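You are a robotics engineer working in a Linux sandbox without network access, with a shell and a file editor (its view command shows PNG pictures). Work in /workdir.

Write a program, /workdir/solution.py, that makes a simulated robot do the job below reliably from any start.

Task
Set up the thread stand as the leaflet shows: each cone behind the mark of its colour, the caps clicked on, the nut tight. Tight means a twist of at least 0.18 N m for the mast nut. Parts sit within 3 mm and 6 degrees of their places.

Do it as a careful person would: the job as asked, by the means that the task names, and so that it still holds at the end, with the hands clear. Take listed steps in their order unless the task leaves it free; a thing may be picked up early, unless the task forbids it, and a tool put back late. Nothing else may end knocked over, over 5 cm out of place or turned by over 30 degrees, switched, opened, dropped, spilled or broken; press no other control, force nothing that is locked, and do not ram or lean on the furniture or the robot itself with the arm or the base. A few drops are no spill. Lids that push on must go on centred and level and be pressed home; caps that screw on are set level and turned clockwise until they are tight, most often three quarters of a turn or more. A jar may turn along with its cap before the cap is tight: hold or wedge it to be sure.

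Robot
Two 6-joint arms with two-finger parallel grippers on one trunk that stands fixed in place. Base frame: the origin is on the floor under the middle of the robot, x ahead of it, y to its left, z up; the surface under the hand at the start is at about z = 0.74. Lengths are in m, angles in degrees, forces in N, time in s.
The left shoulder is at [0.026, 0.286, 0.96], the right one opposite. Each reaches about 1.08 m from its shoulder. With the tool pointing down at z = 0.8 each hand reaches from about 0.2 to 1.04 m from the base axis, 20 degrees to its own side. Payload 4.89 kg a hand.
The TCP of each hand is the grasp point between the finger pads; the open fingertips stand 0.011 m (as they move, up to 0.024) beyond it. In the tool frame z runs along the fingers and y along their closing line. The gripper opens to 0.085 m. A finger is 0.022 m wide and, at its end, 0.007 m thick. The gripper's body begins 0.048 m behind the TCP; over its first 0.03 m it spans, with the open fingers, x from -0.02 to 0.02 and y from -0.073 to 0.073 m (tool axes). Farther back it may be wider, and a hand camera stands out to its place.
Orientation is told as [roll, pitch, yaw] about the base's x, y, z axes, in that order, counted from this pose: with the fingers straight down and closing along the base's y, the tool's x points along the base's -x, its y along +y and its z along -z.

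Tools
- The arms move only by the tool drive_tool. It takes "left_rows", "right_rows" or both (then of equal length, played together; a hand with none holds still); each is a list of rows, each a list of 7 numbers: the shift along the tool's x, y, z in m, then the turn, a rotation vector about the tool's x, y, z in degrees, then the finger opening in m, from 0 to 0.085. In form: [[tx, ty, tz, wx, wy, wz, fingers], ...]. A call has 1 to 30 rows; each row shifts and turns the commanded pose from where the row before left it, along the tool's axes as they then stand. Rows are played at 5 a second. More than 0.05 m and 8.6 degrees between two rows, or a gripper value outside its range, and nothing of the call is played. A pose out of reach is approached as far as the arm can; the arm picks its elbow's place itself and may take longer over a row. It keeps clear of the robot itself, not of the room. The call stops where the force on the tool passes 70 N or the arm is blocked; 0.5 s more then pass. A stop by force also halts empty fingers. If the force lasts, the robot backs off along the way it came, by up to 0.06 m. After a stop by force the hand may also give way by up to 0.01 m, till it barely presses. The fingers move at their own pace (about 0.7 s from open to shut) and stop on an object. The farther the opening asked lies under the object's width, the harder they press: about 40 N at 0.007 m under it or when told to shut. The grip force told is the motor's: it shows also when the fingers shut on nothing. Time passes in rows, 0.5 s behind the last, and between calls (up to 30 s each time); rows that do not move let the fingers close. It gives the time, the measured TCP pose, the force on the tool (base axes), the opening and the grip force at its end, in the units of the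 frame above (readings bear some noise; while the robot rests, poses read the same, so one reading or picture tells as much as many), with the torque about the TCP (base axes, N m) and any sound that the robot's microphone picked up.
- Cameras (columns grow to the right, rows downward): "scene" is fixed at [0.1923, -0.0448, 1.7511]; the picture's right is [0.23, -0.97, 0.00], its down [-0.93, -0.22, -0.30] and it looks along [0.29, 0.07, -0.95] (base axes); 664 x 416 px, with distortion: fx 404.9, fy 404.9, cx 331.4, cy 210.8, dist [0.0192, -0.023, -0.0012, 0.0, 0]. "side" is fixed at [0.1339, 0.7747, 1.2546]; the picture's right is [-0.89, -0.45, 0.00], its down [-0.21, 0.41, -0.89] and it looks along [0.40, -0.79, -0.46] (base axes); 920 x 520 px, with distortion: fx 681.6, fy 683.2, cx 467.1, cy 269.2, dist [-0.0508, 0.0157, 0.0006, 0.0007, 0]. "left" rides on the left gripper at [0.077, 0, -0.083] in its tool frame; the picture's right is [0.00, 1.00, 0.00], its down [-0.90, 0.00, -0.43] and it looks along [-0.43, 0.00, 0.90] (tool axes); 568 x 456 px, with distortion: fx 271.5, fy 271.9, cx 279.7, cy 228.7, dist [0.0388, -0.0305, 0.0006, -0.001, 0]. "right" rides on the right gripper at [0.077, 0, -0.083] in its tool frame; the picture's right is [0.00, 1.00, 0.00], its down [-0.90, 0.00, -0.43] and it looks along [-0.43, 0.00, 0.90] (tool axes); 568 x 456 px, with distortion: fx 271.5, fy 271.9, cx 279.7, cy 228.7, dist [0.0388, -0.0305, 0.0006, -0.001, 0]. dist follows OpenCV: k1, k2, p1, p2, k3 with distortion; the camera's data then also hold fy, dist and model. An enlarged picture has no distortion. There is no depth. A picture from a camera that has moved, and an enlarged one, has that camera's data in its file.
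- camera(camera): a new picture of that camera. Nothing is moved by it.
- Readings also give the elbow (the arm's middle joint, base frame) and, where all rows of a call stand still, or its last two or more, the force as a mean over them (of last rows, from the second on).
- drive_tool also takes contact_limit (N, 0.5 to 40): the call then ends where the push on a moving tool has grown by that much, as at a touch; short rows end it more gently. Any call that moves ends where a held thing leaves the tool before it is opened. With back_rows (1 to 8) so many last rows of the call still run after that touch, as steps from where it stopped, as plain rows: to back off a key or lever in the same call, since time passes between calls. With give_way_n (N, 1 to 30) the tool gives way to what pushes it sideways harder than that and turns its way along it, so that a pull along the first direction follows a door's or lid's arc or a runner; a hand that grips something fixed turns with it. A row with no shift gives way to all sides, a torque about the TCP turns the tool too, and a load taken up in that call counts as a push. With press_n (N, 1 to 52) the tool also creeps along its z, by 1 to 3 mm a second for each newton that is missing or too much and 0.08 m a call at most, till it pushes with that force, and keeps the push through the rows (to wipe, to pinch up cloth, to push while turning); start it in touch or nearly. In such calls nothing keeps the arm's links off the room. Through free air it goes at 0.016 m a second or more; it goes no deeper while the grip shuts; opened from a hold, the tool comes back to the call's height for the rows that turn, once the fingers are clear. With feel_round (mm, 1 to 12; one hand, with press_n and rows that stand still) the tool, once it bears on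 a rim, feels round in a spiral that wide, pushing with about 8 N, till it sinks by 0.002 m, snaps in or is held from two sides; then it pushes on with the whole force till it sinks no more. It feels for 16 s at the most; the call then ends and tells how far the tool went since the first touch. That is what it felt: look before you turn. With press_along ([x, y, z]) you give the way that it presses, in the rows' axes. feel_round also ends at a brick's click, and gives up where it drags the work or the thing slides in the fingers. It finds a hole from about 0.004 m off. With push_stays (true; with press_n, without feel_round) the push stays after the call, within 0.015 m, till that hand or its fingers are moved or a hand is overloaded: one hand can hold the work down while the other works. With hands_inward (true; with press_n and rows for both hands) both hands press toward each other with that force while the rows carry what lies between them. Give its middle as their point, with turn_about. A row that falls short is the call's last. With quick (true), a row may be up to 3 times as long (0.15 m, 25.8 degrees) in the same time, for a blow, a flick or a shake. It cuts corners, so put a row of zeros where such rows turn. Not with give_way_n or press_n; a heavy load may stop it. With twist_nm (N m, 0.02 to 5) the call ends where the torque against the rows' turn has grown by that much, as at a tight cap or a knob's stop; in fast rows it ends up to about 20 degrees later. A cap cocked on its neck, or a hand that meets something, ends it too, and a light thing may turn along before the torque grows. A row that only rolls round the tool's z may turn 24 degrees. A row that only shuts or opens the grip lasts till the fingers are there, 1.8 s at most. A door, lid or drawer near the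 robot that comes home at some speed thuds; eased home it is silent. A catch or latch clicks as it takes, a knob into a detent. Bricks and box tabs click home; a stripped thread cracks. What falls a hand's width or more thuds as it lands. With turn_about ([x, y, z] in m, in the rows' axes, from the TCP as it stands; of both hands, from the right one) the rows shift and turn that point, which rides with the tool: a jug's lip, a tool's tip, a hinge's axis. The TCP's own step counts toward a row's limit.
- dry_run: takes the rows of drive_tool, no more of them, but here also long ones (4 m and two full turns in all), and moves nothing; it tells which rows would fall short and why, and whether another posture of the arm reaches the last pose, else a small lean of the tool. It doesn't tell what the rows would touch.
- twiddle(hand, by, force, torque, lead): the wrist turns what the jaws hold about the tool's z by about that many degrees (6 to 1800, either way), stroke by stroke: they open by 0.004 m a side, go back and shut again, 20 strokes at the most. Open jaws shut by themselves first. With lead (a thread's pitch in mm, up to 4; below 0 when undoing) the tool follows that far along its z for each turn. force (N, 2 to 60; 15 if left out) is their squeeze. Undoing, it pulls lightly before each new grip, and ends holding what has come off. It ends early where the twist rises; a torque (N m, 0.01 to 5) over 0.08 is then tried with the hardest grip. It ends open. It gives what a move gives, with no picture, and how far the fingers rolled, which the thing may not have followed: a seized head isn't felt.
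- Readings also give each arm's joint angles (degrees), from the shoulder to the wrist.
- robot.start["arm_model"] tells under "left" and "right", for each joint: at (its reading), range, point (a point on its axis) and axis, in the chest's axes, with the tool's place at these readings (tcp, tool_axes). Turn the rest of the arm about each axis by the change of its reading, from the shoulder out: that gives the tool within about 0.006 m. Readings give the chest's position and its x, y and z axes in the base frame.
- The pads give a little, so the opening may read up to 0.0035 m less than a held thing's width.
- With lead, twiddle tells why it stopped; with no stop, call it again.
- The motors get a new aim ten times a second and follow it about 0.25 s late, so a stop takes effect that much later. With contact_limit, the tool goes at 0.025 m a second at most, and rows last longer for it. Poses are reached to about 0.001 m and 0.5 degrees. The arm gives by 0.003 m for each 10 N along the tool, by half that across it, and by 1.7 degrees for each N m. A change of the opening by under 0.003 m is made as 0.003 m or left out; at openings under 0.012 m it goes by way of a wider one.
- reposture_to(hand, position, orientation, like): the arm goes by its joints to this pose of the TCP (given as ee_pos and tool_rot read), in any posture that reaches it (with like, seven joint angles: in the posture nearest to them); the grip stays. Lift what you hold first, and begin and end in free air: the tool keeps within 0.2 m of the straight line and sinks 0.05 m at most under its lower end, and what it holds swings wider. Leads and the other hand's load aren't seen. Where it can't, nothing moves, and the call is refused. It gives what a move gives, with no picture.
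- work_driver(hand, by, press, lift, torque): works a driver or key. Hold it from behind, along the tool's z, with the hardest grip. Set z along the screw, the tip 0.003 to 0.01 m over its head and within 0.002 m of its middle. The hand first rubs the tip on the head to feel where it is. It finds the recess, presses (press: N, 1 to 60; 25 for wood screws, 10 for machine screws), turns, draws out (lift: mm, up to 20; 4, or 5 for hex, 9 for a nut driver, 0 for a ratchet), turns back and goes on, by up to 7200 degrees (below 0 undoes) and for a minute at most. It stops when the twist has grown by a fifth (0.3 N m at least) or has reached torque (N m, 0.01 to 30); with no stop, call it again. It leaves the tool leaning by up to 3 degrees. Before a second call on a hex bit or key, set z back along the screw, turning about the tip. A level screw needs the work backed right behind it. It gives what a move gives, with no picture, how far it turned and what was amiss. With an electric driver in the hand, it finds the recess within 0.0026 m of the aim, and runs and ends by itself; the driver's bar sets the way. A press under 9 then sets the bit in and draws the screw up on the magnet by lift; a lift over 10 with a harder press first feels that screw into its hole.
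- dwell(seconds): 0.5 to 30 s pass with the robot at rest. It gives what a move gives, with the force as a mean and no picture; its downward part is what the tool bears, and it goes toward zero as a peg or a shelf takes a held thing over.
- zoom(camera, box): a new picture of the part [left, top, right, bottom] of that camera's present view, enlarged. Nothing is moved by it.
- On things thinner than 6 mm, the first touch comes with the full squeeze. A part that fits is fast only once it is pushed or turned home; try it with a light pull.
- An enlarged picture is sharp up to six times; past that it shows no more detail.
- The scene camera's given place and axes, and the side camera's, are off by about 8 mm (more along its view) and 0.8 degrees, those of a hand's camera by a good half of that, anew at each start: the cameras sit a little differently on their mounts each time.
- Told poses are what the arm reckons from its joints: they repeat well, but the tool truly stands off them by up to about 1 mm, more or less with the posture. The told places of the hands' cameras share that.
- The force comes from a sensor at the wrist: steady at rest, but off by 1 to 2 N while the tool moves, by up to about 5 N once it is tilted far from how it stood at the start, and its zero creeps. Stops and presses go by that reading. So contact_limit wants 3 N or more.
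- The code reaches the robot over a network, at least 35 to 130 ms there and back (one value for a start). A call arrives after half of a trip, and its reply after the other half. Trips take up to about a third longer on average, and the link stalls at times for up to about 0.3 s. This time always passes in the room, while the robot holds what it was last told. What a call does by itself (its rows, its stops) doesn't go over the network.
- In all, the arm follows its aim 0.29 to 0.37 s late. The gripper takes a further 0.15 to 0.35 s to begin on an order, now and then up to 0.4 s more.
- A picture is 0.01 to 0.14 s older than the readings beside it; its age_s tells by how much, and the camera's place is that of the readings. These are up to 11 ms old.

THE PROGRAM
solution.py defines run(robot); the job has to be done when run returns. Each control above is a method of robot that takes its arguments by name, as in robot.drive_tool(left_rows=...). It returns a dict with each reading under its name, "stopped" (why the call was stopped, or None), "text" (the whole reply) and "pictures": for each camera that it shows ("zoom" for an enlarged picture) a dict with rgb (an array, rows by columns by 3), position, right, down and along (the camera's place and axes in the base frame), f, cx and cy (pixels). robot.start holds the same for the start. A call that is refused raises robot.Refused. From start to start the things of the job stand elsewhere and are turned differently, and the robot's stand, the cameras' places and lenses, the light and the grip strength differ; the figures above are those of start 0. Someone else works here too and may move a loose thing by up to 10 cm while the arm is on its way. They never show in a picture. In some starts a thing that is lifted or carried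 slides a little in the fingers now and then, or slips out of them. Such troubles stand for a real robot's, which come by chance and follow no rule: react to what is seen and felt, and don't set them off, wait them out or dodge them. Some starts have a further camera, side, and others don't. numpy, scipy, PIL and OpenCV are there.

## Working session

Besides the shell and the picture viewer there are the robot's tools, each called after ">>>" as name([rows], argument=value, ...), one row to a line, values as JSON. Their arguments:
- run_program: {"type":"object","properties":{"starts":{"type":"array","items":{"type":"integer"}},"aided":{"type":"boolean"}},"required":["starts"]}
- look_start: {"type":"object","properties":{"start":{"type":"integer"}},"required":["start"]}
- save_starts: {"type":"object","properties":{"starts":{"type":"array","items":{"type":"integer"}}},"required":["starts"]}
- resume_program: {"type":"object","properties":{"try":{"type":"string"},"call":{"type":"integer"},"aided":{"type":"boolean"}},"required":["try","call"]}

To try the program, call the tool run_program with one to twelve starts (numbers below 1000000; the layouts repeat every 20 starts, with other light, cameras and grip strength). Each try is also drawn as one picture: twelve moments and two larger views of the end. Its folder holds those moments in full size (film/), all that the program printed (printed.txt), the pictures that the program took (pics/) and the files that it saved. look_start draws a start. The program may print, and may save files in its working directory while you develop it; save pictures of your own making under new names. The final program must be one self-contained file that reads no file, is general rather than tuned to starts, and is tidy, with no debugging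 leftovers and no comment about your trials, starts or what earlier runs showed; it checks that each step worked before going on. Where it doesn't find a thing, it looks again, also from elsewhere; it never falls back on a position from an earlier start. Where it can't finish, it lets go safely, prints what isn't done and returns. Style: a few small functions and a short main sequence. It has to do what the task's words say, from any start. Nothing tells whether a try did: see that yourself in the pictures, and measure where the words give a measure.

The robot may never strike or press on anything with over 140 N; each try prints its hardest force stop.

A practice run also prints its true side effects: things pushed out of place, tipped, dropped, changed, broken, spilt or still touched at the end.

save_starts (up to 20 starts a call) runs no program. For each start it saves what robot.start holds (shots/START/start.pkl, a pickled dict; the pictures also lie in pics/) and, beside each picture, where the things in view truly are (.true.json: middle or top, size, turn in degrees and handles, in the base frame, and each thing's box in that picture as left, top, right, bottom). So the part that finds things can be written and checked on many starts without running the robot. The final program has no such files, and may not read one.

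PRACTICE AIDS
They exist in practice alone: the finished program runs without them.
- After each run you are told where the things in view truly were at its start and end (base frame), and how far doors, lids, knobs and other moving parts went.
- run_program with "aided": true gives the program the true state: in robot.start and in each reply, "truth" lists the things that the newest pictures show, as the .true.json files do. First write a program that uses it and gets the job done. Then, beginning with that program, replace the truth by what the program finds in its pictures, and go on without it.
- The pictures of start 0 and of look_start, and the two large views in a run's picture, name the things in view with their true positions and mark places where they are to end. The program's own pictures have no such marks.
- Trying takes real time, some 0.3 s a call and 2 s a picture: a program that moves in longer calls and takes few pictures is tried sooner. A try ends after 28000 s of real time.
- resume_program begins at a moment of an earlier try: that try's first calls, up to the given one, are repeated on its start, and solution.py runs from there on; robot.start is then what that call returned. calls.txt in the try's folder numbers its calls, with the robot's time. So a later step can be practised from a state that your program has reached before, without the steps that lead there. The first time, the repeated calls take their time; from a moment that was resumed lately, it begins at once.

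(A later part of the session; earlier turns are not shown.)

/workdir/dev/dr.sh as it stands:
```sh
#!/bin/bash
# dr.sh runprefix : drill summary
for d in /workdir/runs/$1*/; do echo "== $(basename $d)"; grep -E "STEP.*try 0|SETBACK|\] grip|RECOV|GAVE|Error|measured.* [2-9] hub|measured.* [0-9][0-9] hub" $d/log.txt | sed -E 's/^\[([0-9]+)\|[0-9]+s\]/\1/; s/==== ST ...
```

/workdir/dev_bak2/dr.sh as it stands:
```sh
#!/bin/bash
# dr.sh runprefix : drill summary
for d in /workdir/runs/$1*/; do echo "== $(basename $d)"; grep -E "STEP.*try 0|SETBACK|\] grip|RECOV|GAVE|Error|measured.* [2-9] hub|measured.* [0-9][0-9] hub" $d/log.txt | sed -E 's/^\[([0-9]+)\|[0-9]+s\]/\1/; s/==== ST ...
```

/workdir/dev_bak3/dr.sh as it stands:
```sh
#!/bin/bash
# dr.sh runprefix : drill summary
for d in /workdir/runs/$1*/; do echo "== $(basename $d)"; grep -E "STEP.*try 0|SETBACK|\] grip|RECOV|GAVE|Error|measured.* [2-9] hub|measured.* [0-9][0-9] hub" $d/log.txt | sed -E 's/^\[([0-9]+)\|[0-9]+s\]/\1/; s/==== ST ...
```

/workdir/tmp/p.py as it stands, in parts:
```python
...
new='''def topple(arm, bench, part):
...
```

>>> run_program(starts=[41,43,45,50,54,56], aided=true)

```text
start 41: the program ran to its end; ended at 963 s after 546 calls; force stops 0; side effects: none; picture: runs/030_start41/film.png
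truly, at the start (base frame, m): thread stand base middle [0.522, 0.02, 0.801], turned -90.0 degrees; cone cushion middle [0.351, 0.342, 0.744], turned -3.0 degrees; cone holder middle [0.415, 0.263, 0.758], turned -8.0 degrees; thread cone middle [0.645, 0.252, 0.782], turned -105.0 degrees; cone cushion middle [0.416, 0.066, 0.744], turned -100.0 degrees; cone holder middle [0.438, -0.064, 0.758], turned 165.0 degrees; thread cone middle [0.52, 0.25, 0.782], turned -78.0 degrees; cone cushion middle [0.647, 0.14, 0.744], turned -145.0 degrees; cone holder middle [0.715, 0.328, 0.758], turned 127.0 degrees; thread cone middle [0.637, 0.367, 0.782], turned -120.0 degrees; cone cushion middle [0.343, -0.176, 0.744], turned -108.0 degrees; cone holder middle [0.439, 0.145, 0.758], turned -5.0 degrees; thread cone middle [0.462, 0.367, 0.782], turned -73.0 degrees; mast foot middle [0.555, -0.203, 0.795], turned -85.0 degrees; mast rod middle [0.561, -0.262, 0.802], turned -85.0 degrees; thread guide bar middle [0.332, 0.019, 0.745], turned -83.0 degrees
truly, at the end (base frame, m): thread stand base middle [0.522, 0.02, 0.801], turned -90.0 degrees; cone cushion middle [0.351, 0.342, 0.744], turned -3.0 degrees; cone holder middle [0.415, 0.263, 0.758], turned -8.0 degrees; thread cone middle [0.632, 0.258, 0.782], turned -104.0 degrees; cone cushion middle [0.416, 0.066, 0.744], turned -100.0 degrees; cone holder middle [0.438, -0.064, 0.758], turned 165.0 degrees; thread cone middle [0.52, 0.25, 0.782], turned -78.0 degrees; cone cushion middle [0.664, -0.01, 0.744], turned 96.0 degrees; cone holder middle [0.715, 0.328, 0.758], turned 127.0 degrees; thread cone middle [0.637, 0.367, 0.782], turned -120.0 degrees; cone cushion middle [0.343, -0.176, 0.744], turned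 -108.0 degrees; cone holder middle [0.439, 0.145, 0.758], turned -5.0 degrees; thread cone middle [0.462, 0.367, 0.782], turned -73.0 degrees; mast foot middle [0.642, -0.32, 0.791], turned -105.0 degrees; mast rod middle [0.455, -0.224, 0.798], turned -15.0 degrees; thread guide bar middle [0.643, 0.156, 0.747], turned -105.0 degrees

start 43: the program ran to its end; ended at 1250 s after 733 calls; force stops 2, the hardest at 70 N; side effects: ts pad0 on the floor; ts upper is still touched; ts nut is still touched; picture: runs/030_start43/film.png
truly, at the start (base frame, m): thread stand base middle [0.597, -0.076, 0.801], turned -104.0 degrees; cone cushion middle [0.369, 0.223, 0.744], turned 46.0 degrees; cone holder middle [0.595, 0.224, 0.758], turned -73.0 degrees; thread cone middle [0.632, 0.156, 0.782], turned -80.0 degrees; cone cushion middle [0.463, 0.036, 0.744], turned -109.0 degrees; cone holder middle [0.481, 0.311, 0.758], turned -25.0 degrees; thread cone middle [0.48, 0.138, 0.782], turned -71.0 degrees; cone cushion middle [0.433, -0.125, 0.744], turned -32.0 degrees; cone holder middle [0.363, 0.109, 0.758], turned -94.0 degrees; thread cone middle [0.669, 0.241, 0.782], turned -26.0 degrees; cone cushion middle [0.388, -0.472, 0.744], turned -75.0 degrees; cone holder middle [0.57, 0.288, 0.758], turned 111.0 degrees; thread cone middle [0.498, 0.229, 0.782], turned -93.0 degrees; mast foot middle [0.58, -0.341, 0.795], turned -96.0 degrees; mast rod middle [0.574, -0.4, 0.802], turned -96.0 degrees; thread guide bar middle [0.319, -0.152, 0.745], turned -78.0 degrees
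truly, at the end (base frame, m): thread stand base middle [0.597, -0.076, 0.801], turned -104.0 degrees; cone cushion middle [0.08, 0.27, 0.004], turned -151.0 degrees; cone holder middle [0.595, 0.224, 0.758], turned -73.0 degrees; thread cone middle [0.378, 0.311, 0.782], turned 175.0 degrees; cone cushion middle [0.463, 0.036, 0.744], turned -109.0 degrees; cone holder middle [0.481, 0.311, 0.758], turned -25.0 degrees; thread cone middle [0.48, 0.138, 0.782], turned -71.0 degrees; cone cushion middle [0.433, -0.125, 0.744], turned -32.0 degrees; cone holder middle [0.363, 0.109, 0.758], turned -94.0 degrees; thread cone middle [0.378, 0.203, 0.782], turned -131.0 degrees; cone cushion middle [0.377, -0.472, 0.744], turned 180.0 degrees; cone holder middle [0.57, 0.288, 0.758], turned 111.0 degrees; thread cone middle [0.498, 0.229, 0.782], turned -93.0 degrees; mast foot middle [0.378, -0.039, 0.791], turned -105.0 degrees; mast rod middle [0.488, -0.464, 0.798], turned 166.0 degrees; thread guide bar middle [0.377, -0.203, 0.747], turned 90.0 degrees
raceback.format_exc()[-200:]); persist(arms, bench, withdraw)
                                                                                      ~~~~~~~^^^^^^^^^^^^^^^^^^^^^^^
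  File "solution.py", line 1621, in persist
    raise Setback("too many setbacks")
<run_path>.Setback: too many setbacks

start 45: the program ran to its end; ended at 998 s after 559 calls; force stops 0; side effects: none; picture: runs/030_start45/film.png
truly, at the start (base frame, m): thread stand base middle [0.508, 0.04, 0.801], turned -90.0 degrees; cone cushion middle [0.642, 0.07, 0.744], turned 2.0 degrees; cone holder middle [0.352, 0.218, 0.758], turned -21.0 degrees; thread cone middle [0.624, 0.202, 0.782], turned -76.0 degrees; cone cushion middle [0.417, 0.134, 0.744], turned 91.0 degrees; cone holder middle [0.416, 0.029, 0.758], turned -149.0 degrees; thread cone middle [0.542, 0.254, 0.782], turned -92.0 degrees; cone cushion middle [0.629, -0.034, 0.744], turned -102.0 degrees; cone holder middle [0.396, 0.326, 0.758], turned -79.0 degrees; thread cone middle [0.651, 0.318, 0.782], turned -99.0 degrees; cone cushion middle [0.416, -0.089, 0.744], turned 100.0 degrees; cone holder middle [0.497, 0.439, 0.758], turned 5.0 degrees; thread cone middle [0.552, 0.333, 0.782], turned -90.0 degrees; mast foot middle [0.552, -0.188, 0.795], turned -89.0 degrees; mast rod middle [0.553, -0.248, 0.802], turned -89.0 degrees; thread guide bar middle [0.355, 0.034, 0.745], turned -90.0 degrees
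truly, at the end (base frame, m): thread stand base middle [0.508, 0.04, 0.801], turned -90.0 degrees; cone cushion middle [0.642, 0.07, 0.744], turned 2.0 degrees; cone holder middle [0.352, 0.218, 0.758], turned -21.0 degrees; thread cone middle [0.624, 0.202, 0.782], turned -76.0 degrees; cone cushion middle [0.411, 0.44, 0.744], turned -30.0 degrees; cone holder middle [0.416, 0.029, 0.758], turned -149.0 degrees; thread cone middle [0.542, 0.254, 0.782], turned -92.0 degrees; cone cushion middle [0.629, -0.034, 0.744], turned -102.0 degrees; cone holder middle [0.396, 0.326, 0.758], turned -79.0 degrees; thread cone middle [0.651, 0.318, 0.782], turned -99.0 degrees; cone cushion middle [0.416, -0.089, 0.744], turned 100.0 degrees; cone holder middle [0.497, 0.439, 0.758], turned 5.0 degrees; thread cone middle [0.552, 0.333, 0.782], turned -90.0 degrees; mast foot middle [0.47, -0.286, 0.791], turned 75.0 degrees; mast rod middle [0.455, 0.265, 0.798], turned 75.0 degrees; thread guide bar middle [0.47, 0.365, 0.745], turned 105.0 degrees

start 50: the program ran to its end; ended at 992 s after 569 calls; force stops 0; side effects: none; picture: runs/030_start50/film.png
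truly, at the start (base frame, m): thread stand base middle [0.478, 0.01, 0.801], turned 174.0 degrees; cone cushion middle [0.389, 0.189, 0.744], turned -171.0 degrees; cone holder middle [0.398, 0.114, 0.758], turned 143.0 degrees; thread cone middle [0.662, 0.192, 0.782], turned -86.0 degrees; cone cushion middle [0.599, -0.167, 0.744], turned -90.0 degrees; cone holder middle [0.382, 0.361, 0.758], turned -42.0 degrees; thread cone middle [0.553, 0.134, 0.782], turned -94.0 degrees; cone cushion middle [0.425, -0.131, 0.744], turned -85.0 degrees; cone holder middle [0.722, 0.365, 0.758], turned 174.0 degrees; thread cone middle [0.639, 0.279, 0.782], turned -106.0 degrees; cone cushion middle [0.628, -0.394, 0.744], turned -87.0 degrees; cone holder middle [0.66, 0.108, 0.758], turned -13.0 degrees; thread cone middle [0.556, 0.311, 0.782], turned -111.0 degrees; mast foot middle [0.554, -0.258, 0.795], turned -88.0 degrees; mast rod middle [0.556, -0.318, 0.802], turned -88.0 degrees; thread guide bar middle [0.328, -0.237, 0.745], turned -99.0 degrees
truly, at the end (base frame, m): thread stand base middle [0.478, 0.01, 0.801], turned 174.0 degrees; cone cushion middle [0.389, 0.189, 0.744], turned -171.0 degrees; cone holder middle [0.398, 0.114, 0.758], turned 143.0 degrees; thread cone middle [0.662, 0.192, 0.782], turned -86.0 degrees; cone cushion middle [0.661, -0.152, 0.744], turned -162.0 degrees; cone holder middle [0.382, 0.361, 0.758], turned -42.0 degrees; thread cone middle [0.553, 0.134, 0.782], turned -94.0 degrees; cone cushion middle [0.425, -0.127, 0.744], turned -84.0 degrees; cone holder middle [0.722, 0.365, 0.758], turned 174.0 degrees; thread cone middle [0.639, 0.279, 0.782], turned -106.0 degrees; cone cushion middle [0.648, -0.393,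 0.744], turned 168.0 degrees; cone holder middle [0.66, 0.108, 0.758], turned -13.0 degrees; thread cone middle [0.556, 0.311, 0.782], turned -111.0 degrees; mast foot middle [0.669, -0.288, 0.791], turned -105.0 degrees; mast rod middle [0.474, 0.364, 0.798], turned 75.0 degrees; thread guide bar middle [0.476, 0.234, 0.745], turned 75.0 degrees

start 54: the program ran to its end; ended at 924 s after 528 calls; force stops 0; side effects: none; picture: runs/030_start54/film.png
truly, at the start (base frame, m): thread stand base middle [0.574, 0.009, 0.801], turned -87.0 degrees; cone cushion middle [0.429, 0.226, 0.744], turned -128.0 degrees; cone holder middle [0.436, 0.367, 0.758], turned -14.0 degrees; thread cone middle [0.735, 0.243, 0.782], turned -170.0 degrees; cone cushion middle [0.468, 0.087, 0.744], turned 112.0 degrees; cone holder middle [0.421, 0.303, 0.758], turned -99.0 degrees; thread cone middle [0.687, 0.156, 0.782], turned 152.0 degrees; cone cushion middle [0.687, -0.082, 0.744], turned 7.0 degrees; cone holder middle [0.457, -0.096, 0.758], turned 104.0 degrees; thread cone middle [0.54, 0.231, 0.782], turned -77.0 degrees; cone cushion middle [0.786, -0.353, 0.744], turned -127.0 degrees; cone holder middle [0.845, 0.384, 0.758], turned -12.0 degrees; thread cone middle [0.634, 0.264, 0.782], turned -95.0 degrees; mast foot middle [0.609, -0.213, 0.795], turned -83.0 degrees; mast rod middle [0.617, -0.272, 0.802], turned -83.0 degrees; thread guide bar middle [0.405, 0.02, 0.745], turned -90.0 degrees
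truly, at the end (base frame, m): thread stand base middle [0.574, 0.009, 0.801], turned -87.0 degrees; cone cushion middle [0.411, 0.217, 0.744], turned -138.0 degrees; cone holder middle [0.436, 0.367, 0.758], turned -14.0 degrees; thread cone middle [0.735, 0.243, 0.782], turned -170.0 degrees; cone cushion middle [0.715, 0.385, 0.744], turned 6.0 degrees; cone holder middle [0.421, 0.303, 0.758], turned -99.0 degrees; thread cone middle [0.687, 0.156, 0.782], turned 152.0 degrees; cone cushion middle [0.687, -0.082, 0.744], turned 7.0 degrees; cone holder middle [0.457, -0.096, 0.758], turned 104.0 degrees; thread cone middle [0.54, 0.231, 0.782], turned -77.0 degrees; cone cushion middle [0.786, -0.353, 0.744], turned -127.0 degrees; cone holder middle [0.845, 0.384, 0.758], turned -12.0 degrees; thread cone middle [0.634, 0.264, 0.782], turned -95.0 degrees; mast foot middle [0.704, -0.399, 0.748], turned 170.0 degrees; mast rod middle [0.634, -0.351, 0.798], turned 76.0 degrees; thread guide bar middle [0.449, 0.03, 0.745], turned 75.0 degrees

start 56: the program ran to its end; ended at 1065 s after 612 calls; force stops 0; side effects: none; picture: runs/030_start56/film.png
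truly, at the start (base frame, m): thread stand base middle [0.527, -0.082, 0.801], turned -90.0 degrees; cone cushion middle [0.41, -0.027, 0.744], turned 99.0 degrees; cone holder middle [0.655, 0.034, 0.758], turned 63.0 degrees; thread cone middle [0.638, 0.127, 0.782], turned -5.0 degrees; cone cushion middle [0.322, -0.15, 0.744], turned 145.0 degrees; cone holder middle [0.537, 0.34, 0.758], turned -138.0 degrees; thread cone middle [0.561, 0.15, 0.782], turned -85.0 degrees; cone cushion middle [0.624, -0.084, 0.744], turned -18.0 degrees; cone holder middle [0.469, 0.319, 0.758], turned -73.0 degrees; thread cone middle [0.627, 0.223, 0.782], turned -93.0 degrees; cone cushion middle [0.37, -0.466, 0.744], turned -15.0 degrees; cone holder middle [0.789, 0.176, 0.758], turned 3.0 degrees; thread cone middle [0.514, 0.23, 0.782], turned -97.0 degrees; mast foot middle [0.559, -0.355, 0.795], turned -81.0 degrees; mast rod middle [0.568, -0.415, 0.802], turned -81.0 degrees; thread guide bar middle [0.376, 0.161, 0.745], turned -108.0 degrees
truly, at the end (base frame, m): thread stand base middle [0.527, -0.082, 0.801], turned -90.0 degrees; cone cushion middle [0.41, -0.027, 0.744], turned 99.0 degrees; cone holder middle [0.655, 0.034, 0.758], turned 63.0 degrees; thread cone middle [0.638, 0.127, 0.782], turned -5.0 degrees; cone cushion middle [0.322, -0.15, 0.744], turned 145.0 degrees; cone holder middle [0.537, 0.34, 0.758], turned -138.0 degrees; thread cone middle [0.561, 0.15, 0.782], turned -85.0 degrees; cone cushion middle [0.465, -0.412, 0.744], turned 90.0 degrees; cone holder middle [0.469, 0.319, 0.758], turned -73.0 degrees; thread cone middle [0.627, 0.223, 0.782], turned -93.0 degrees; cone cushion middle [0.37, -0.466, 0.744], turned -15.0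 degrees; cone holder middle [0.789, 0.176, 0.758], turned 3.0 degrees; thread cone middle [0.514, 0.23, 0.782], turned -97.0 degrees; mast foot middle [0.657, -0.466, 0.791], turned -105.0 degrees; mast rod middle [0.575, -0.467, 0.798], turned -75.0 degrees; thread guide bar middle [0.383, 0.088, 0.745], turned 75.0 degrees
```

```bash
cd /workdir; W=420 dev/dr.sh 030
```

```text
== 030_start41
49   0 cushion: g(-14.7,0.) t0.0 g(0.1,0.) t0.0 OK
107 12 cap: g(-60.1,0.) t0.0 g(-0.1,-20.) t0.1 t0.0 g(0.,0.) t0.1 OK
186 16 mast: t0.1 g(-84.48,0.) t85.2 g(-69.94,-40.) t0.0 g(-15.47,0.) t0.0 OK
264 17 mast: t0.1 g(-83.8,0.) t87.2 g(58.76,-40.) t87.2 327 !! no mast rod where it seemed to be 362 !! the left hand can't get at the mast rod 392 !! the mast rod has been moved 422 !! the mast rod has been moved 424 GAVE UP mast rod ine 1618, in persist     if attempt > 4: raise ValueError ValueError
426 18 guide: g(-83.05,0.) g(-81.86,0.) OK
485 19 nut: g(0.1,0.) t0.0 g(-90.4,0.) t0.0 OK 

== 030_start43
48   0 cushion: g(0.1,0.) t0.0 g(0.2,0.) t0.0 OK
106 12 cap: g(-30.,0.) t0.0 g(-0.1,0.) t0.1 OK
164 16 mast: t0.2 g(84.61,0.) t86.4 g(-86.77,-20.) t86.3 t87.0 g(-105.36,-40.) t86.6 t0.1 g(75.05,0.) t0.1 OK
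261 17 mast: t0.1 g(84.26,0.) t103.7 g(10.8,55.) t86.8 g(75.23,0.) 327 !! no mast rod where it seemed to be 358 !! no mast rod where it seemed to be 400 !! the right hand can't get at the mast rod 440 !! a red cone is in the way g(0.,0.) 468 !! a yellow cone is in the way g(0.,0.) 499 !! the right hand can't get at the mast rod 501 GAVE UP mast rod ine 1618, in persist     if attempt > 4: raise ValueError ValueError
503 18 guide: g(-77.74,0.) t0.0 g(-81.2,0.) t0.0 OK
561 19 nut: g(-30.1,0.) t0.0 g(105.2,0.) t0.0 OK 617 !! the right arm was held up OK 625 !! the right arm was held up OK 635 !! the right arm was held up OK 643 !! the right arm was held up 646 GAVE UP nut ine 1618, in persist     if attempt > 4: raise ValueError ValueError 649 !! the right arm was held up 655 !! the right arm was held up 661 !! the right arm was held up 669 !! the right arm was held up 675 !! the ri

== 030_start45
48   0 cushion: g(-0.3,0.) t15.9 g(18.43,-20.) t17.1 OK
108 12 cap: g(-45.,0.) t119.3 g(-116.84,55.) t119.3 g(-25.12,0.) t119.4 g(-14.48,0.) t0.0 g(-0.2,0.) t0.1 OK
224 16 mast: t0.0 g(-88.94,0.) t85.3 g(-38.71,55.) t86.6 t0.0 g(-15.35,0.) t0.0 OK
300 17 mast: t0.1 g(-88.6,0.) t86.8 g(28.54,-40.) t87.2 t0.0 g(-15.37,0.) t0.0 OK
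379 18 guide: g(89.47,0.) g(-89.16,0.) OK
439 19 nut: g(-45.1,0.) t178.8 g(0.2,20.) 487 !! no nut where it seemed to be t0.0 g(0.,20.) t179.7 g(0.,20.) t179.4 t0.0 g(0.2,0.) t0.0 OK 

== 030_start50
48   0 cushion: g(0.1,0.) 54 !! no cushion where it seemed to be t0.0 g(-0.1,0.) t0.0 t0.0 g(0.,0.) t0.0 OK
141 12 cap: g(0.3,0.) t0.0 g(0.3,0.) t0.1 OK
199 16 mast: t0.4 g(-88.6,0.) t86.6 g(-61.58,-20.) t87.6 g(-98.8,-40.) t86.8 t0.1 g(89.87,0.) t0.1 OK
293 17 mast: t0.3 g(-87.26,0.) t86.4 g(71.28,-40.) t86.9 t0.1 g(15.26,0.) t0.1 OK
373 18 guide: g(81.16,0.) t0.0 g(81.41,0.) t0.0 OK
435 19 nut: g(0.,0.) 478 !! no nut where it seemed to be 510 !! no nut where it seemed to be g(0.,0.) OK 555 !! something lies under the nut OK 

== 030_start54
48   0 cushion: g(-29.9,0.) t0.0 g(-0.1,0.) t0.0 OK
107 12 cap: g(0.,0.) t0.0 g(0.3,0.) t0.1 OK
167 16 mast: t0.2 g(-83.01,0.) t85.3 g(84.99,-40.) t0.1 g(-15.65,0.) t0.1 OK
243 17 mast: t0.1 g(-80.39,0.) t86.2 g(-56.72,-40.) t87.1 t0.1 g(74.82,0.) t0.0 OK
320 18 guide: g(-89.97,0.) t0.0 g(89.92,0.) t0.0 OK
381 19 nut: g(0.3,20.) 387 !! no nut where it seemed to be t0.0 g(-15.,0.) t0.0 423 !! the fingers met something on the way to the nut t0.0 g(60.1,0.) t0.0 493 !! no nut where it seemed to be 524 !! no nut where it seemed to be 526 GAVE UP nut ine 1618, in persist     if attempt > 4: raise ValueError ValueError 

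== 030_start56
48   0 cushion: g(0.1,0.) t0.0 g(0.1,0.) t0.0 OK
106 12 cap: g(-0.3,0.) t139.8 g(-0.54,0.) t179.8 g(-0.9,-20.) t119.3 g(72.29,0.) t119.2 g(-15.31,0.) t0.0 g(-0.3,0.) 212 !! no cap where it seemed to be t0.0 g(60.2,0.) t0.1 OK
259 16 mast: t0.2 g(-81.66,0.) t85.5 g(-46.38,0.) t86.5 g(-89.72,-40.) t86.9 t0.1 g(74.98,0.) t0.2 OK
351 17 mast: t0.2 g(-85.87,0.) 393 !! no mast rod where it seemed to be 424 !! no mast rod where it seemed to be t88.2 g(105.51,-40.) t87.9 g(-15.3,0.) OK
489 18 guide: g(72.09,0.) g(69.8,0.) OK
549 19 nut: g(-75.1,0.) t0.0 g(15.4,0.) t0.0 OK 
```

```bash
cd /workdir; f=runs/030_start54/log.txt; grep -E "^\[(38[0-9]|41[0-9]|42[0-4]|48[0-9]|49[0-3]|52[0-4])\|" $f | grep -vE "off goal|drive . [0-9]+ +t" | sed 's/  */ /g' | cut -c1-200 | head -70
```

```text
[381|638s] ==== STEP 19 nut try 0 loose: mas53,2L mas64,-35 hol44,37 yel74,24 cus71,39 hol84,39 cap42,-23 cap50,-19 cap53,-35 rac61,-21 cus79,-35 nut68,-23 gre69,16 red54,23 blu64,26 cus69,-8 hol42,31
[381|638s] > take nut
[381|638s] > pick right nut nut
[384|643s] fit nut share 0.75 (685.3,-236.8,739.9|[ 0. -0. 0.]) d (-1.0,-0.1,0.0|[ 0. -0. 0.])
[384|643s] measured nut 1 hub [ 685.3 -236.8 746.2] tilt 0.0 head -176.8 TRUE {'name': 'mast rod', 'centre': [0.635, -0.35, 0.798], 'size': [0.022, 0.018, 0.116], 'yaw': 75.0, 'tilt': 0, 'foot_top_z':
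[385|643s] grip [ 0.3 20. 0.04] crowd 0 0.7s
[387|646s] fit nut share 0.0 (685.3,-236.8,739.9|[ 0. -0. 0.]) d (0.0,0.0,0.0|[-0. -0. -0.])
[387|646s] SETBACK no nut where it seemed to be
[387|646s] PRINT Setback: no nut where it seemed to be
[389|647s] ==== STEP 19 nut try 1 loose: mas53,2L mas64,-35 hol44,37 yel74,24 cus71,39 hol84,39 cap42,-23 cap50,-19 cap53,-35 cus79,-35 gre69,16 red54,23 blu64,26 hol42,31 cap39,-19 cus41,22 hol46,-10
[389|647s] > search nut
[415|687s] > take nut
[415|687s] > pick right nut nut
[418|692s] hyp 0.77 tilt 0 head -138
[418|692s] fit nut share 0.77 (713.0,-319.6,740.8|[ 0. -0. 0.]) d (-1.2,0.1,0.9|[ 0. -0. 0.])
[418|692s] hyp 0.79 tilt 0 head 91
[418|692s] fit nut share 0.79 (713.1,-319.6,740.7|[ -0. -0. -171.2]) d (0.6,-0.2,0.7|[ 0. -0. 0.])
[418|692s] hyp 0.36 tilt 180 head 162
[418|692s] hyp 0.40 tilt 179 head 142
[418|692s] hyp 0.60 tilt 70 head 175
[418|692s] hyp 0.62 tilt 70 head 175
[418|692s] hyp 0.49 tilt 110 head -2
[418|692s] hyp 0.53 tilt 111 head -2
[418|692s] hyp 0.35 tilt 108 head 58
[418|692s] hyp 0.31 tilt 108 head 58
[418|692s] hyp 0.52 tilt 70 head -117
[418|692s] hyp 0.51 tilt 70 head -117
[418|692s] hyp 0.57 tilt 71 head 116
[418|692s] hyp 0.55 tilt 70 head 116
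[418|692s] hyp 0.36 tilt 109 head -66
[418|693s] hyp 0.36 tilt 109 head -67
[418|693s] hyp 0.45 tilt 88 head -2
[418|693s] hyp 0.53 tilt 88 head -3
[418|693s] hyp 0.46 tilt 87 head -173
[418|693s] hyp 0.47 tilt 86 head -174
[418|693s] hyp 0.60 tilt 107 head 110
[418|693s] hyp 0.53 tilt 107 head 111
[418|693s] hyp 0.58 tilt 90 head 136
[418|693s] hyp 0.53 tilt 90 head 136
[418|693s] hyp 0.58 tilt 70 head 61
[418|693s] hyp 0.45 tilt 70 head 61
[418|693s] hyp 0.50 tilt 89 head 67
[418|693s] hyp 0.44 tilt 88 head 67
[418|693s] measured nut 15 hub [ 713.1 -319.6 746.9] tilt 0.0 head 91.4 TRUE {'name': 'mast foot', 'centre': [0.704, -0.397, 0.748], 'size': [0.022, 0.018, 0.102], 'yaw': 169.0, 'tilt': 87, 'foot_top_
[419|694s] grip [-15. 0. 0.04] crowd 0 1.2s
[421|697s] fit nut share 0.8 (713.2,-319.8,741.9|[ 0. -0. -171.2]) d (-0.1,0.2,1.3|[0. 0. 0.])
[421|697s] fit nut share 0.87 (712.9,-319.7,742.3|[-0. -0. -0.]) d (-0.1,-0.1,1.6|[-0. -0. 0.])
[421|697s] measured nut 2 hub [ 712.9 -319.7 748.6] tilt 0.0 head 150.0 TRUE {'name': 'mast foot', 'centre': [0.704, -0.397, 0.748], 'size': [0.022, 0.018, 0.102], 'yaw': 169.0, 'tilt': 87, 'foot_top_
[423|699s] drive r 1 {'contact_limit': 5} t 746.6 [0.7132, -0.3202, 0.7749] [-0.1, 0.0, -15.2] F [0.1, 0.1, 1.0] gap 0.038 0.0 Tq [-0.02, 0.03, 0.01] STOP stopped in row 1 (right hand): the force on t
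[423|699s] SETBACK the fingers met something on the way to the nut
[423|699s] PRINT Setback: the fingers met something on the way to the nut
[490|793s] > take nut
[490|793s] > pick right nut nut
[493|798s] fit nut share 0.38 (654.4,-354.7,752.3|[-125.1 127.6 0.9]) d (2.7,-0.3,0.1|[ 0.5 -1.3 0.2])
[493|798s] fit nut share 0.34 (654.9,-354.8,752.4|[-124.9 127.5 1.3]) d (0.0,-0.6,-0.0|[-0. -0.3 -0. ])
[493|798s] SETBACK no nut where it seemed to be
[493|798s] PRINT Setback: no nut where it seemed to be
[521|840s] > take nut
[521|840s] > pick right nut nut
[524|844s] fit nut share 0.4 (655.5,-354.4,752.6|[ 123.9 -130.2 -2.9]) d (2.8,-1.6,-0.2|[-1.5 -1.1 0.6])
[524|844s] fit nut share 0.38 (655.3,-354.4,752.6|[ 123.8 -130.1 -2.6]) d (-0.1,0.2,0.0|[ 0. 0.3 -0. ])
[524|844s] SETBACK no nut where it seemed to be
[524|844s] PRINT Setback: no nut where it seemed to be
```

```bash
cd /workdir; cat dev/c_vision.py | sed -n 1,420p
```

```text
# ---------------------------------------------------------------- pictures

class View:
    """A picture of the camera that sits at `mount` on the tool; `blockers` are (solids, pose) pairs in its way."""

    def __init__(self, picture, tool, mount, mount_error=np.eye(4), blockers=()):
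        self.rgb = picture["rgb"]
        self.size = np.array(self.rgb.shape[1::-1])
        self.focal = np.array([picture["f"], picture.get("fy", picture["f"])])
        self.centre = np.array([picture["cx"], picture["cy"]]) - 0.5
        self.dist = np.array(picture.get("dist", np.zeros(5)), float)
        self.told = frame(carry(tool, mount))
        self.told[:3, :3] = Rotation.from_matrix(np.array([picture[k] for k in ("right", "down", "along")]).T).as_matrix()
        self.pose = self.told @ mount_error
        self.tool, self.blockers = tool, list(blockers)

    @property
    def eye(self):
        return self.pose[:3, 3]

    def pixels(self, in_camera):
        depth = np.maximum(in_camera[..., 2], 0.005)
        x, y = in_camera[..., 0] / depth, in_camera[..., 1] / depth
        r = np.minimum(x * x + y * y, 2.2)
        k1, k2, p1, p2, _ = self.dist
        scale = 1 + k1 * r + k2 * r * r + 2 * p1 * y + 2 * p2 * x
        return np.stack([x * scale + p2 * r, y * scale + p1 * r], -1) * self.focal + self.centre

    def project(self, points):
        return self.pixels(carry(inv(self.pose), points))

    def hit(self, pixels, z):
        """Where the pixels' rays meet the level plane at z."""
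        flat = (np.reshape(pixels, (-1, 1, 2)) - self.centre) / self.focal
        flat = cv2.undistortPoints(flat, np.eye(3), self.dist)[:, 0]
        rays = np.c_[flat, np.ones(len(flat))] @ self.pose[:3, :3].T
        return self.eye + rays * (z - self.eye[2]) / np.minimum(rays[:, 2:], -1e-3)

    def inside(self, pixels, margin=0):
        return ((pixels >= margin) & (pixels <= self.size - 1 - margin)).all(-1)

    def silhouette(self, solids, pose, blank=()):
        mask = np.zeros(self.rgb.shape[:2], np.uint8)
        shapes = [(carry(inv(self.pose) @ pose, solid.corners()), solid not in blank) for solid in solids]
        for points, filled in sorted(shapes, key=lambda shape: -np.linalg.norm(shape[0].mean(0))):
            if points[:, 2].min() > 0.02:
                cv2.fillConvexPoly(mask, cv2.convexHull(np.int32(self.pixels(points) * 8)), int(filled), shift=3)
        return mask

    def patch(self, kind, pose):
        """Where the part would show its colour."""
        return self.silhouette(kind.solids, pose, kind.blank)

    @cached_property
    def clear(self):
        """The pixels that no blocker covers."""
        covered = sum(self.silhouette(*blocker) for blocker in self.blockers)
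        return cv2.dilate(covered, np.ones((9, 9), np.uint8)) == 0

    @cached_property
    def tones(self):
        """Log brightness, red over green and green over blue, each against the bare table near by."""
        log = np.log(cv2.GaussianBlur(np.float32(self.rgb), (0, 0), 0.8) + 8)
        tones = np.dstack([log.mean(2), log[..., 0] - log[..., 1], log[..., 1] - log[..., 2]])
        small = tones[::4, ::4]
        spots = self.hit(np.stack(np.mgrid[:self.size[1]:4, :self.size[0]:4][::-1], -1), TABLE_GUESS).reshape(small.shape)
        brownish = (small[..., 1:].sum(2) > 0.08) & (small[..., 0] > 4.2)
        likely = brownish & (np.abs(spots[..., 0] - 0.58) < 0.26) & (np.abs(spots[..., 1]) < 0.6)
        table = usual = np.median(small[likely] if likely.sum() > 200 else small.reshape(-1, 3), axis=0)
        for slack in (1.3, 1, 1):
            bare = np.float32((np.abs(small - table) < slack * np.array([0.22, 0.05, 0.05])).all(2))[..., None]
            blurred = cv2.GaussianBlur(np.dstack([small * bare, bare]), (0, 0), 7)
            table = (blurred[..., :3] + 0.003 * usual) / (blurred[..., 3:] + 0.003)
        return tones - cv2.resize(table, tuple(map(int, self.size)))

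    @cached_property
    def colours(self):
        light, red, yellow = np.moveaxis(self.tones, -1, 0)
        warm = red + yellow
        plain = (np.abs(red + 0.1) < 0.2) & (np.abs(yellow + 0.13) < 0.22)
        masks = dict(white=plain & (light > -0.06) & (warm - 0.25 * np.minimum(light, 0.3) < -0.14),
                     dark=plain & ((light < -0.05) & (warm < -0.15) | (light < -0.33) & (warm < -0.02)),
                     red=(red > 0.33) & (yellow < 0.15),
                     orange=(yellow > 0.13) & (red > -0.03) & (red < 0.5) & (warm > 0.22),
                     wood=(yellow > 0.06) & (np.abs(red) < 0.2),
                     table=(np.abs(light) < 0.25) & (np.abs(red) < 0.07) & (np.abs(yellow) < 0.06),
                     yellow=(yellow > 0.25) & (red > -0.25) & (red < 0.1),
                     green=(red < -0.27) & (yellow > 0.03),
                     teal=(red < -0.35) & (yellow < 0.03) & (yellow > -0.32),
                     blue=(red < -0.25) & (yellow < -0.33))
        masks.update(grey=masks["white"] | masks["dark"], mark=np.any([masks[colour] for colour in THREAD_COLOURS], axis=0))
        return {name: mask & self.clear for name, mask in masks.items()}

    def sample(self, mask, points):
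        """The mask's value at the points, and whether they are in sight."""
        pixels = np.round(self.project(points)).astype(int)
        u, v = np.moveaxis(np.clip(pixels, 0, self.size - 1), -1, 0)
        seen = self.inside(pixels) & self.clear[v, u]
        return mask[v, u] & seen, seen

    def shows(self, kind, pose):
        return self.sample(self.clear, carry(pose, corners(kind.solids)))[1].mean() > 0.9

    def blobs(self, colour, least=8, within=True):
        """The pixels of each patch of that colour."""
        count, labels, stats, _ = cv2.connectedComponentsWithStats(np.uint8(self.colours[colour] & within))
        return [np.argwhere(labels[y:y + h, x:x + w] == i)[:, ::-1] + (x, y)
                for i, (x, y, w, h, area) in enumerate(stats) if i and area >= least]


# ---------------------------------------------------------------- finding things by colour

def agreement(views, probes, poses):
    """For each pose, how well its probes (colour, points, weight) land on their colours."""
    score = 0
    for colour, points, weight in probes:
        spots = points @ poses[:, :3, :3].transpose(0, 2, 1) + poses[:, None, :3, 3]
        hits, seen = np.sum([view.sample(view.colours[colour], spots) for view in views], axis=(0, 3))
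        score = score + weight * hits / np.maximum(seen, 0.8 * len(points))
    return score


def slide(views, probes, pose, span, swing=0):
    """(score, pose): the best pose within `span` and `swing` degrees of the given one, on its level."""
    for shrink in (1, 1 / 3, 1 / 9):
        steps = np.linspace(-1, 1, 7) * shrink
        spins = [turned(pose, UP * angle) for angle in (steps * swing if swing else [0])]
        poses = np.repeat(spins, 49, axis=0)
        offsets = np.tile(list(itertools.product(steps, steps)), (len(spins), 1))
        poses[:, :2, 3] += offsets * span
        scores = agreement(views, probes, poses)
        best = np.argmax(scores - 1e-3 * np.linalg.norm(offsets, axis=1))
        pose = poses[best]
    return scores[best], pose


def best_of(views, probes, poses, span, swing):
    """(score, pose): the likeliest of the poses, refined."""
    seeds = np.argsort(-agreement(views, probes, np.array(poses)))[:4]
    return max((slide(views, probes, poses[i], span, swing) for i in seeds), key=lambda found: found[0])


def outline_probes(view, kind, pose, height):
    """Probes within and just round the outline that the part would show; None if it would be out of sight."""
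    body = view.patch(kind, pose)
    thin, thick = (cv2.getStructuringElement(cv2.MORPH_ELLIPSE, (n, n)) for n in (3, 9))
    probes = []
    for mask, weight in ((cv2.erode(body, thin), 1), (cv2.dilate(body, thick) - cv2.dilate(body, thin), -1)):
        pixels = cv2.findNonZero(mask)
        if pixels is None:
            return None
        pixels = pixels[np.random.default_rng(0).integers(len(pixels), size=120)]
        probes.append((kind.colour, carry(inv(pose), view.hit(pixels, height)), weight))
    return probes


def long_axis(points):
    """Heading along which the points spread most."""
    along = np.linalg.eigh(np.cov(points[:, :2].T))[1][:, 1]
    return np.degrees(np.arctan2(along[1], along[0]))


def spot(view, kind, floor, least=0.76):
    """(score, pose) of each part of that kind that stands upright on the level `floor` in a wide picture."""
    found, height = [], floor + middle(kind)[2]
    for blob in view.blobs(kind.colour):
        spots = view.hit(blob, height)
        pose = frame([*spots.mean(0)[:2], floor], UP * (long_axis(spots) if kind.period else 0))
        if not in_work_area(pose) or not 0.35 < len(blob) / max(view.silhouette(kind.solids, pose).sum(), 1) < 2.2:
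            continue
        for span in (0.02, 0.008, 0.003):
            probes = outline_probes(view, kind, pose, height)
            score, pose = slide([view], probes, pose, span, span * 400 if kind.period else 0) if probes else (0, pose)
        if score > least and view.shows(kind, pose):
            found.append((score, pose))
    return found


def attitudes(kind, along):
    """For each tilt at which a dropped part may come to rest, its turns about its middle; `along` is a likely heading."""
    for lean in (0, kind.lying - 20, kind.lying, kind.lying + 18, 180) if kind.lying else (0, 16, 90):
        swings = range(0, 360, 15 if kind.period or lean % 180 else 360)
        yield [frame(turn=UP * (along + swing)) @ frame(turn=(0, lean, 0)) @ frame(-middle(kind), UP * spin)
               for swing in swings for spin in ((0, 90) if kind.period else (0,))]


def overlay(view, kind, pose, blob, within):
    """(overlap, pose): the pose moved on its level until the part's patch lies on the blob."""
    height = hub(kind, pose)[2, 3]
    spot, miss = view.hit(blob.mean(0), height)[0], hub(kind, pose)[:3, 3]
    for _ in range(3):
        pose = shifted(pose, spot - miss)
        patch = view.patch(kind, pose) & within
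        moments = cv2.moments(patch, True)
        miss = view.hit(np.array([moments["m10"], moments["m01"]]) / moments["m00"], height)[0] if moments["m00"] else spot
    common = patch[blob[:, 1], blob[:, 0]].sum()
    return common / (len(blob) + moments["m00"] - common), pose


def distinct(finds, count):
    """The best few (score, pose) pairs that are turned well apart."""
    kept = []
    for score, pose in sorted(finds, key=lambda found: -found[0]):
        if all(np.linalg.norm(turn_of(inv(pose) @ other)) > 60 for _, other in kept):
            kept.append((score, pose))
    return kept[:count]


def spot_tumbled(view, kind, floor, known):
    """For each patch of the part's colour that the known things don't explain, the likeliest (overlap, pose) pairs."""
    covered = sum(view.silhouette(*thing) for thing in known)
    within = view.clear & (cv2.dilate(covered, np.ones((3, 3), np.uint8)) == 0)
    for blob in view.blobs(kind.colour, 30, within):
        spots = view.hit(blob, floor + 0.01)
        place = frame([*spots.mean(0)[:2], floor])
        if in_work_area(place) and on_table(view, place) and 0.2 < len(blob) / max(view.silhouette(kind.solids, place).sum(), 1) < 6:
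            groups = [[overlay(view, kind, stood(kind, pose, floor), blob, within) for pose in poses]
                      for poses in attitudes(kind, long_axis(spots))]
            likely = sorted((found for group in groups for found in distinct(group, 4)), key=lambda found: -found[0])
            if likely[0][0] > 0.45 and view.shows(kind, likely[0][1]):
                yield [found for found in likely if found[0] > 0.6 * likely[0][0]]


def on_table(view, pose):
    bare, seen = view.sample(view.colours["table"], carry(pose, circle(0, 0, 0.05, 0)[:, :3]))
    return bare.sum() > 0.3 * seen.sum()


def in_work_area(pose):
    return 0.2 < pose[0, 3] < 1.0 and abs(pose[1, 3]) < 0.68


def slab_points(xs, ys):
    return MM * np.array([(x, y, SLAB_TOP) for x in xs for y in ys])


SLAB_RIMS = [slab_points([x], range(-32, 33, 8)) for x in (-152, 152)] + [slab_points(range(-140, 141, 20), [y]) for y in (-36, 36)]


def stand_gone(view, stand):
    """Whether bare table shows where a rim of the slab should be."""
    samples = [view.sample(view.colours["table"], carry(stand, rim)) for rim in SLAB_RIMS]
    return any(bare.sum() > max(4, 0.6 * seen.sum()) for bare, seen in samples)


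def stand_probes(colours=("mark",) * 4):
    prints = [(colour, slab_points(x + np.arange(-16, 17, 8), MARK_Y + np.array([-4, 0, 4])), 0.15) for colour, x in zip(colours, PIN_X)]
    gaps = slab_points([x + d for x in PIN_X for d in (-25, 25)] + [0], MARK_Y + np.array([-4, 4]))
    bare = slab_points([-154, -87, -20, 20, 87, 154], [-18, 36])
    return prints + [("white", gaps, 0.25), ("white", bare, 0.15)]


def spot_stand(view, floor, *hunches):
    """(score, pose) of the empty stand, from any two of its marks; its white slab tells which way it faces."""
    blobs = [blob for colour in THREAD_COLOURS for blob in view.blobs(colour, 20)]
    spots = [view.hit(blob, floor + SLAB_TOP * MM) for blob in blobs]
    marks = [points.mean(0) for points in spots if 0.005 < np.linalg.norm(points.std(0)) < 0.018]
    poses = list(hunches)
    for (a, b), (xa, xb) in itertools.product(itertools.permutations(marks, 2), itertools.combinations(PIN_X, 2)):
        if abs(np.linalg.norm(b - a) - (xb - xa) * MM) < 0.014:
            pose = frame([*(a + b)[:2] / 2, floor], UP * np.degrees(np.arctan2(*(b - a)[1::-1])))
            poses.append(pose @ frame([-(xa + xb) / 2 * MM, -MARK_Y * MM, 0]))
    return best_of([view], stand_probes(), poses, 0.009, 2) if poses else (0, None)


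def spot_moved_stand(view, stand, colours):
    """(score, pose) of the stand within 12 cm of where it stood."""
    shifts = np.array([frame([x, y, 0]) for x in np.arange(-0.12, 0.121, 0.012) for y in np.arange(-0.12, 0.121, 0.008)])
    poses = stand @ shifts[:, None] @ np.array([frame(turn=UP * yaw) for yaw in range(-36, 37, 4)])
    probes = stand_probes(colours) + [("table", rim, -0.5) for rim in SLAB_RIMS]
    return best_of([view], probes, poses.reshape(-1, 4, 4), 0.009, 2)


def mark_colours(views, stand):
    """The colour of the mark before each pin."""
    votes = [[sum(view.sample(view.colours[colour], carry(stand, slab_points(x + np.arange(-14, 15, 4), [MARK_Y])))[0].sum()
                  for view in views) for colour in THREAD_COLOURS] for x in PIN_X]
    order = max(itertools.permutations(range(4)), key=lambda order: sum(votes[i][c] for i, c in enumerate(order)))
    return [THREAD_COLOURS[c] for c in order]


def spot_leaflet(views, floor):
    """(score, pose) of the big white sheet that leans behind the parts."""
    def on_leaflet(ys, zs):
        return carry(LEAFLET_LEAN, [(0, y, z) for y in ys for z in zs])

    half, across, up = LEAFLET[0].half[1], np.linspace(-0.2, 0.2, 15), np.linspace(0.01, 0.2, 7)
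    within = np.vstack([on_leaflet(across, [0.006, 0.012, 0.1, 0.19]), on_leaflet([0.008 - half, half - 0.008], up)])
    beside = np.vstack([np.c_[np.full(15, -0.012), across, np.zeros(15)], on_leaflet([-0.012 - half, half + 0.012], up)])
    probes = [("white", within, 1), ("white", beside, -1)]
    poses = [frame([x, y, floor], UP * yaw) for x in np.arange(0.5, 1.0, 0.02)
             for y in np.arange(-0.4, 0.41, 0.04) for yaw in range(-40, 41, 8)]
    return best_of(views, probes, poses, 0.03, 6)


# ---------------------------------------------------------------- measuring things by their edges

def visible_edges(view, kind, pose, others):
    """The part's edge points and tangents (in its own frame) that the view should show."""
    edges = np.vstack([shape.edges(carry(inv(pose), view.eye)) for shape in kind.solids + kind.lines])
    edges = edges[view.inside(view.project(carry(pose, edges[:, :3])), 4)]
    for solids, place in [(kind.solids, pose), *view.blockers, *others] if kind.solids else []:
        edges = edges[~hidden(carry(pose, edges[:, :3]), view.eye, solids, place)]
    return edges


def edge_pixels(view, edges, pose):
    """Where the edge points fall in the picture, their normals there, and how many pixels a millimetre spans."""
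    points = carry(pose, edges[:, :3])
    pixels = view.project(points)
    normals = unit(view.project(points + 1e-4 * edges[:, 3:] @ pose[:3, :3].T) - pixels)[:, ::-1] * (-1, 1)
    return pixels, normals, MM * view.focal[0] / np.linalg.norm(points.mean(0) - view.eye)


def contrast(view, pixels, normals, blur):
    """How sharply the picture changes along the normals, at the given blur."""
    image = cv2.GaussianBlur(np.sqrt(np.float32(view.rgb) + 4), (0, 0), blur)
    ahead, behind = (cv2.remap(image, np.float32(pixels + side * blur / 2 * normals), None, cv2.INTER_LINEAR,
                               borderMode=cv2.BORDER_REPLICATE) for side in (1, -1))
    return np.linalg.norm(ahead - behind, axis=2)


def match_edges(view, edges, pose, reach):
    """Pairs the edge points with the picture's edges within `reach` mm: points, pixels, normals and the reach in pixels."""
    pixels, normals, scale = edge_pixels(view, edges, pose)
    reach = max(2.0, reach * scale)
    steps = np.linspace(-1.1, 1.1, 23) * reach
    slope = contrast(view, pixels + normals * steps[:, None, None], normals, np.clip(reach / 8, 0.9, 3))
    before, here, after = slope[:-2], slope[1:-1], slope[2:]
    merit = np.sqrt(here) * np.exp(-(steps[1:-1, None] / reach) ** 2) * (here >= before) * (here > after) * (here > 0.09)
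    best = merit.argmax(0), np.arange(len(pixels))
    bend = np.minimum(before[best] - 2 * here[best] + after[best], -1e-6)
    offsets = steps[1 + best[0]] + 0.1 * reach * (before[best] - after[best]) / (2 * bend)
    found = merit[best] > 0
    return edges[found, :3], (pixels + normals * offsets[:, None])[found], normals[found], reach


def weights(view, kind, pose, pixels, normals):
    """Edges within the part's outline or in glare count little: they may not show."""
    u, v = np.clip(np.int32(pixels + normals * np.array([-5, 5])[:, None, None]), 0, view.size - 1).T
    inner = view.silhouette(kind.solids, pose)[v, u].all(1)
    return np.where(inner | (view.rgb[v, u] > 240).all((1, 2)), 0.2, 1)


def fit(view, kind, guess, spread, others=(), pivot=None):
    """The part's pose by its edges, and the share of them that match.

    `spread` is the doubt in the guess along and about the axes of the frame `pivot`, or else its own (mm, degrees)."""
    pivot = guess if pivot is None else pivot
    on_pivot = inv(pivot) @ guess

    def pose_at(change):
        return pivot @ frame(change[:3] * spread[:3] * MM, change[3:] * spread[3:]) @ on_pivot

    def slopes(measure):
        return np.stack([(measure(change + step) - measure(change)) / 0.01 for step in np.eye(6) * 0.01], -1)

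    change, draw = np.zeros(6), np.random.default_rng(0)
    for width, blur in ((1.2, 0.7), (0.4, 0.4)):
        edges = visible_edges(view, kind, pose_at(change), others)
        if len(edges) < 16:
            return guess, 0
        pixels, normals, scale = edge_pixels(view, edges, pose_at(change))
        trials = np.vstack([np.zeros(6), draw.normal(0, width, (900, 6))])
        moves = np.moveaxis(slopes(lambda at: view.project(carry(pose_at(at), edges[:, :3]))) @ trials.T, -1, 0)
        merit = np.sqrt(contrast(view, pixels + moves, normals, max(blur * scale, 1))).mean(1)
        change = change + trials[np.argmax(merit * (1 - 0.004 * ((change + trials) ** 2).sum(1)))]
    edges = visible_edges(view, kind, pose_at(change), others)
    for reach in (1.6, 1.2, 0.8, 0.5, 0.4):
        points, pixels, normals, limit = match_edges(view, edges, pose_at(change), reach) if len(edges) else [[]] * 4
        if len(points) < 12:
            return guess, 0

        def misses(at):
            return ((view.project(carry(pose_at(at), points)) - pixels) * normals).sum(1) / limit

        slope = slopes(misses)
        for _ in range(4):
            miss = misses(change)
            weighted = slope.T * (600 / len(miss) / (1 + (3 * miss) ** 2) ** 2)
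            change = change - np.linalg.solve(weighted @ slope + np.eye(6), weighted @ miss + change)
    pose = pose_at(change)
    matched = weights(view, kind, pose, pixels, normals)[np.abs(misses(change)) < 0.7]
    return pose, matched.sum() / weights(view, kind, pose, *edge_pixels(view, edges, pose)[:2]).sum()


def solve_mount(views, stands, pads):
    """The hand camera's mount error and the stand's pose that explain where each view alone put the stand and the pads."""
    on_stand = np.vstack([slab_points(PIN_X, [MARK_Y]), MM * np.array([(x, PIN_Y, z) for x in PIN_X for z in (SLAB_TOP, 90)])])
    on_pads = corners([Box(22, 90, -20, 5)])[:8 if pads else 0]
    seen = [view.project(np.vstack([carry(stand, on_stand), carry(pad, on_pads)]))
            for view, stand, pad in zip(views, stands, pads or stands)]
    start = frame([*stands[0][:2, 3], TABLE_GUESS], UP * heading(stands[0]))
    doubt = np.array([5, 5, 5, 0.6, 0.6, 0.6, 30, 30, 0.25, 10])

    def unpack(x):
        return frame(x[:3] * MM, x[3:6]), start @ frame(x[6:9] * MM, UP * x[9])

    def misses(x):
        error, stand = unpack(x)
        points = [carry(inv(view.told @ error), np.vstack([carry(stand, on_stand), carry(view.tool, on_pads)])) for view in views]
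        return np.concatenate([(view.pixels(here) - pixels)[view.inside(pixels)].ravel() for view, here, pixels in zip(views, points, seen)])

    x = least_squares(lambda x: np.r_[misses(x), x / doubt], np.zeros(10), loss="soft_l1", f_scale=0.5).x
    return *unpack(x), np.sqrt(np.mean(misses(x) ** 2))


def calibration(views, stands):
    """Mount error, stand and miss in pixels, from views of the stand with the fingers wide open."""
    stands = [fit(view, STAND, stand, (3, 3, 5, 0.8, 0.8, 1))[0] for view, stand in zip(views, stands)]
    pads = None
    for _ in range(3):
        error, stand, miss = solve_mount(views, stands, pads)
        for view in views:
            view.pose = view.told @ error
        stands = [fit(view, STAND, stand, (1, 1, 1, 0.3, 0.3, 0.4))[0] for view in views]
        pads = [fit(view, OPEN_PADS, view.tool, (1, 1, 1, 0.2, 0.2, 0.2))[0] for view in views]
    return solve_mount(views, stands, pads)
```

```bash
cd /workdir; cat > tmp/mont.py <<'EOF'
import sys
from PIL import Image, ImageDraw
fs=sys.argv[1:]; w=440; n=min(4,len(fs)); rows=(len(fs)+n-1)//n
h=int(w*456/568)
M=Image.new("RGB",(n*w,rows*h))
for i,f in enumerate(fs):
    im=Image.open(f).convert("RGB").resize((w,h)); ImageDraw.Draw(im).text((4,4),f.split('/')[-2][-7:]+'/'+f.split('/')[-1],fill=(255,255,0)); M.paste(im,((i%n)*w,(i//n)*h))
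M.save("/workdir/tmp/m.jpg",quality=88)
EOF
d=runs/030_start54; ls $d/*.jpg | tail -14; python3 tmp/mont.py $d/f387nut.jpg $d/f421nut.jpg $d/f493nut.jpg $d/f524nut.jpg; grep -E "^\[(42[1-9]|4[3-8][0-9])\|" $d/log.txt | grep -E "DROP|measured|grip|STOP|SETB" | cut -c1-200
```

```text
runs/030_start54/f325bar.jpg
runs/030_start54/f328bar.jpg
runs/030_start54/f364bar.jpg
runs/030_start54/f367bar.jpg
runs/030_start54/f372bar.jpg
runs/030_start54/f377bar.jpg
runs/030_start54/f384nut.jpg
runs/030_start54/f387nut.jpg
runs/030_start54/f418nut.jpg
runs/030_start54/f421nut.jpg
runs/030_start54/f454nut.jpg
runs/030_start54/f457nut.jpg
runs/030_start54/f493nut.jpg
runs/030_start54/f524nut.jpg
[421|697s] measured nut 2 hub [ 712.9 -319.7  748.6] tilt 0.0 head 150.0 TRUE {'name': 'mast foot', 'centre': [0.704, -0.397, 0.748], 'size': [0.022, 0.018, 0.102], 'yaw': 169.0, 'tilt': 87, 'foot_top
[423|699s]    drive r 1 {'contact_limit': 5} t 746.6 [0.7132, -0.3202, 0.7749] [-0.1, 0.0, -15.2] F [0.1, 0.1, 1.0] gap 0.038 0.0 Tq [-0.02, 0.03, 0.01] STOP stopped in row 1 (right hand): the force o
[423|699s] SETBACK the fingers met something on the way to the nut
[454|744s] measured nut 15 hub [ 713.  -319.7  747. ] tilt 0.0 head -121.4 TRUE {'name': 'mast foot', 'centre': [0.704, -0.399, 0.748], 'size': [0.022, 0.018, 0.102], 'yaw': 170.0, 'tilt': 87, 'foot_t
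[455|745s] grip [60.1   0.    0.04] crowd 0 1.2s
[457|748s] measured nut 3 hub [ 712.7 -320.   748.2] tilt 0.0 head -118.4 TRUE {'name': 'mast foot', 'centre': [0.704, -0.399, 0.748], 'size': [0.022, 0.018, 0.102], 'yaw': 170.0, 'tilt': 87, 'foot_to
[461|754s] DROP nut (706.2,-297.8,829.4|[  67.3 -115.4   31.2])
```

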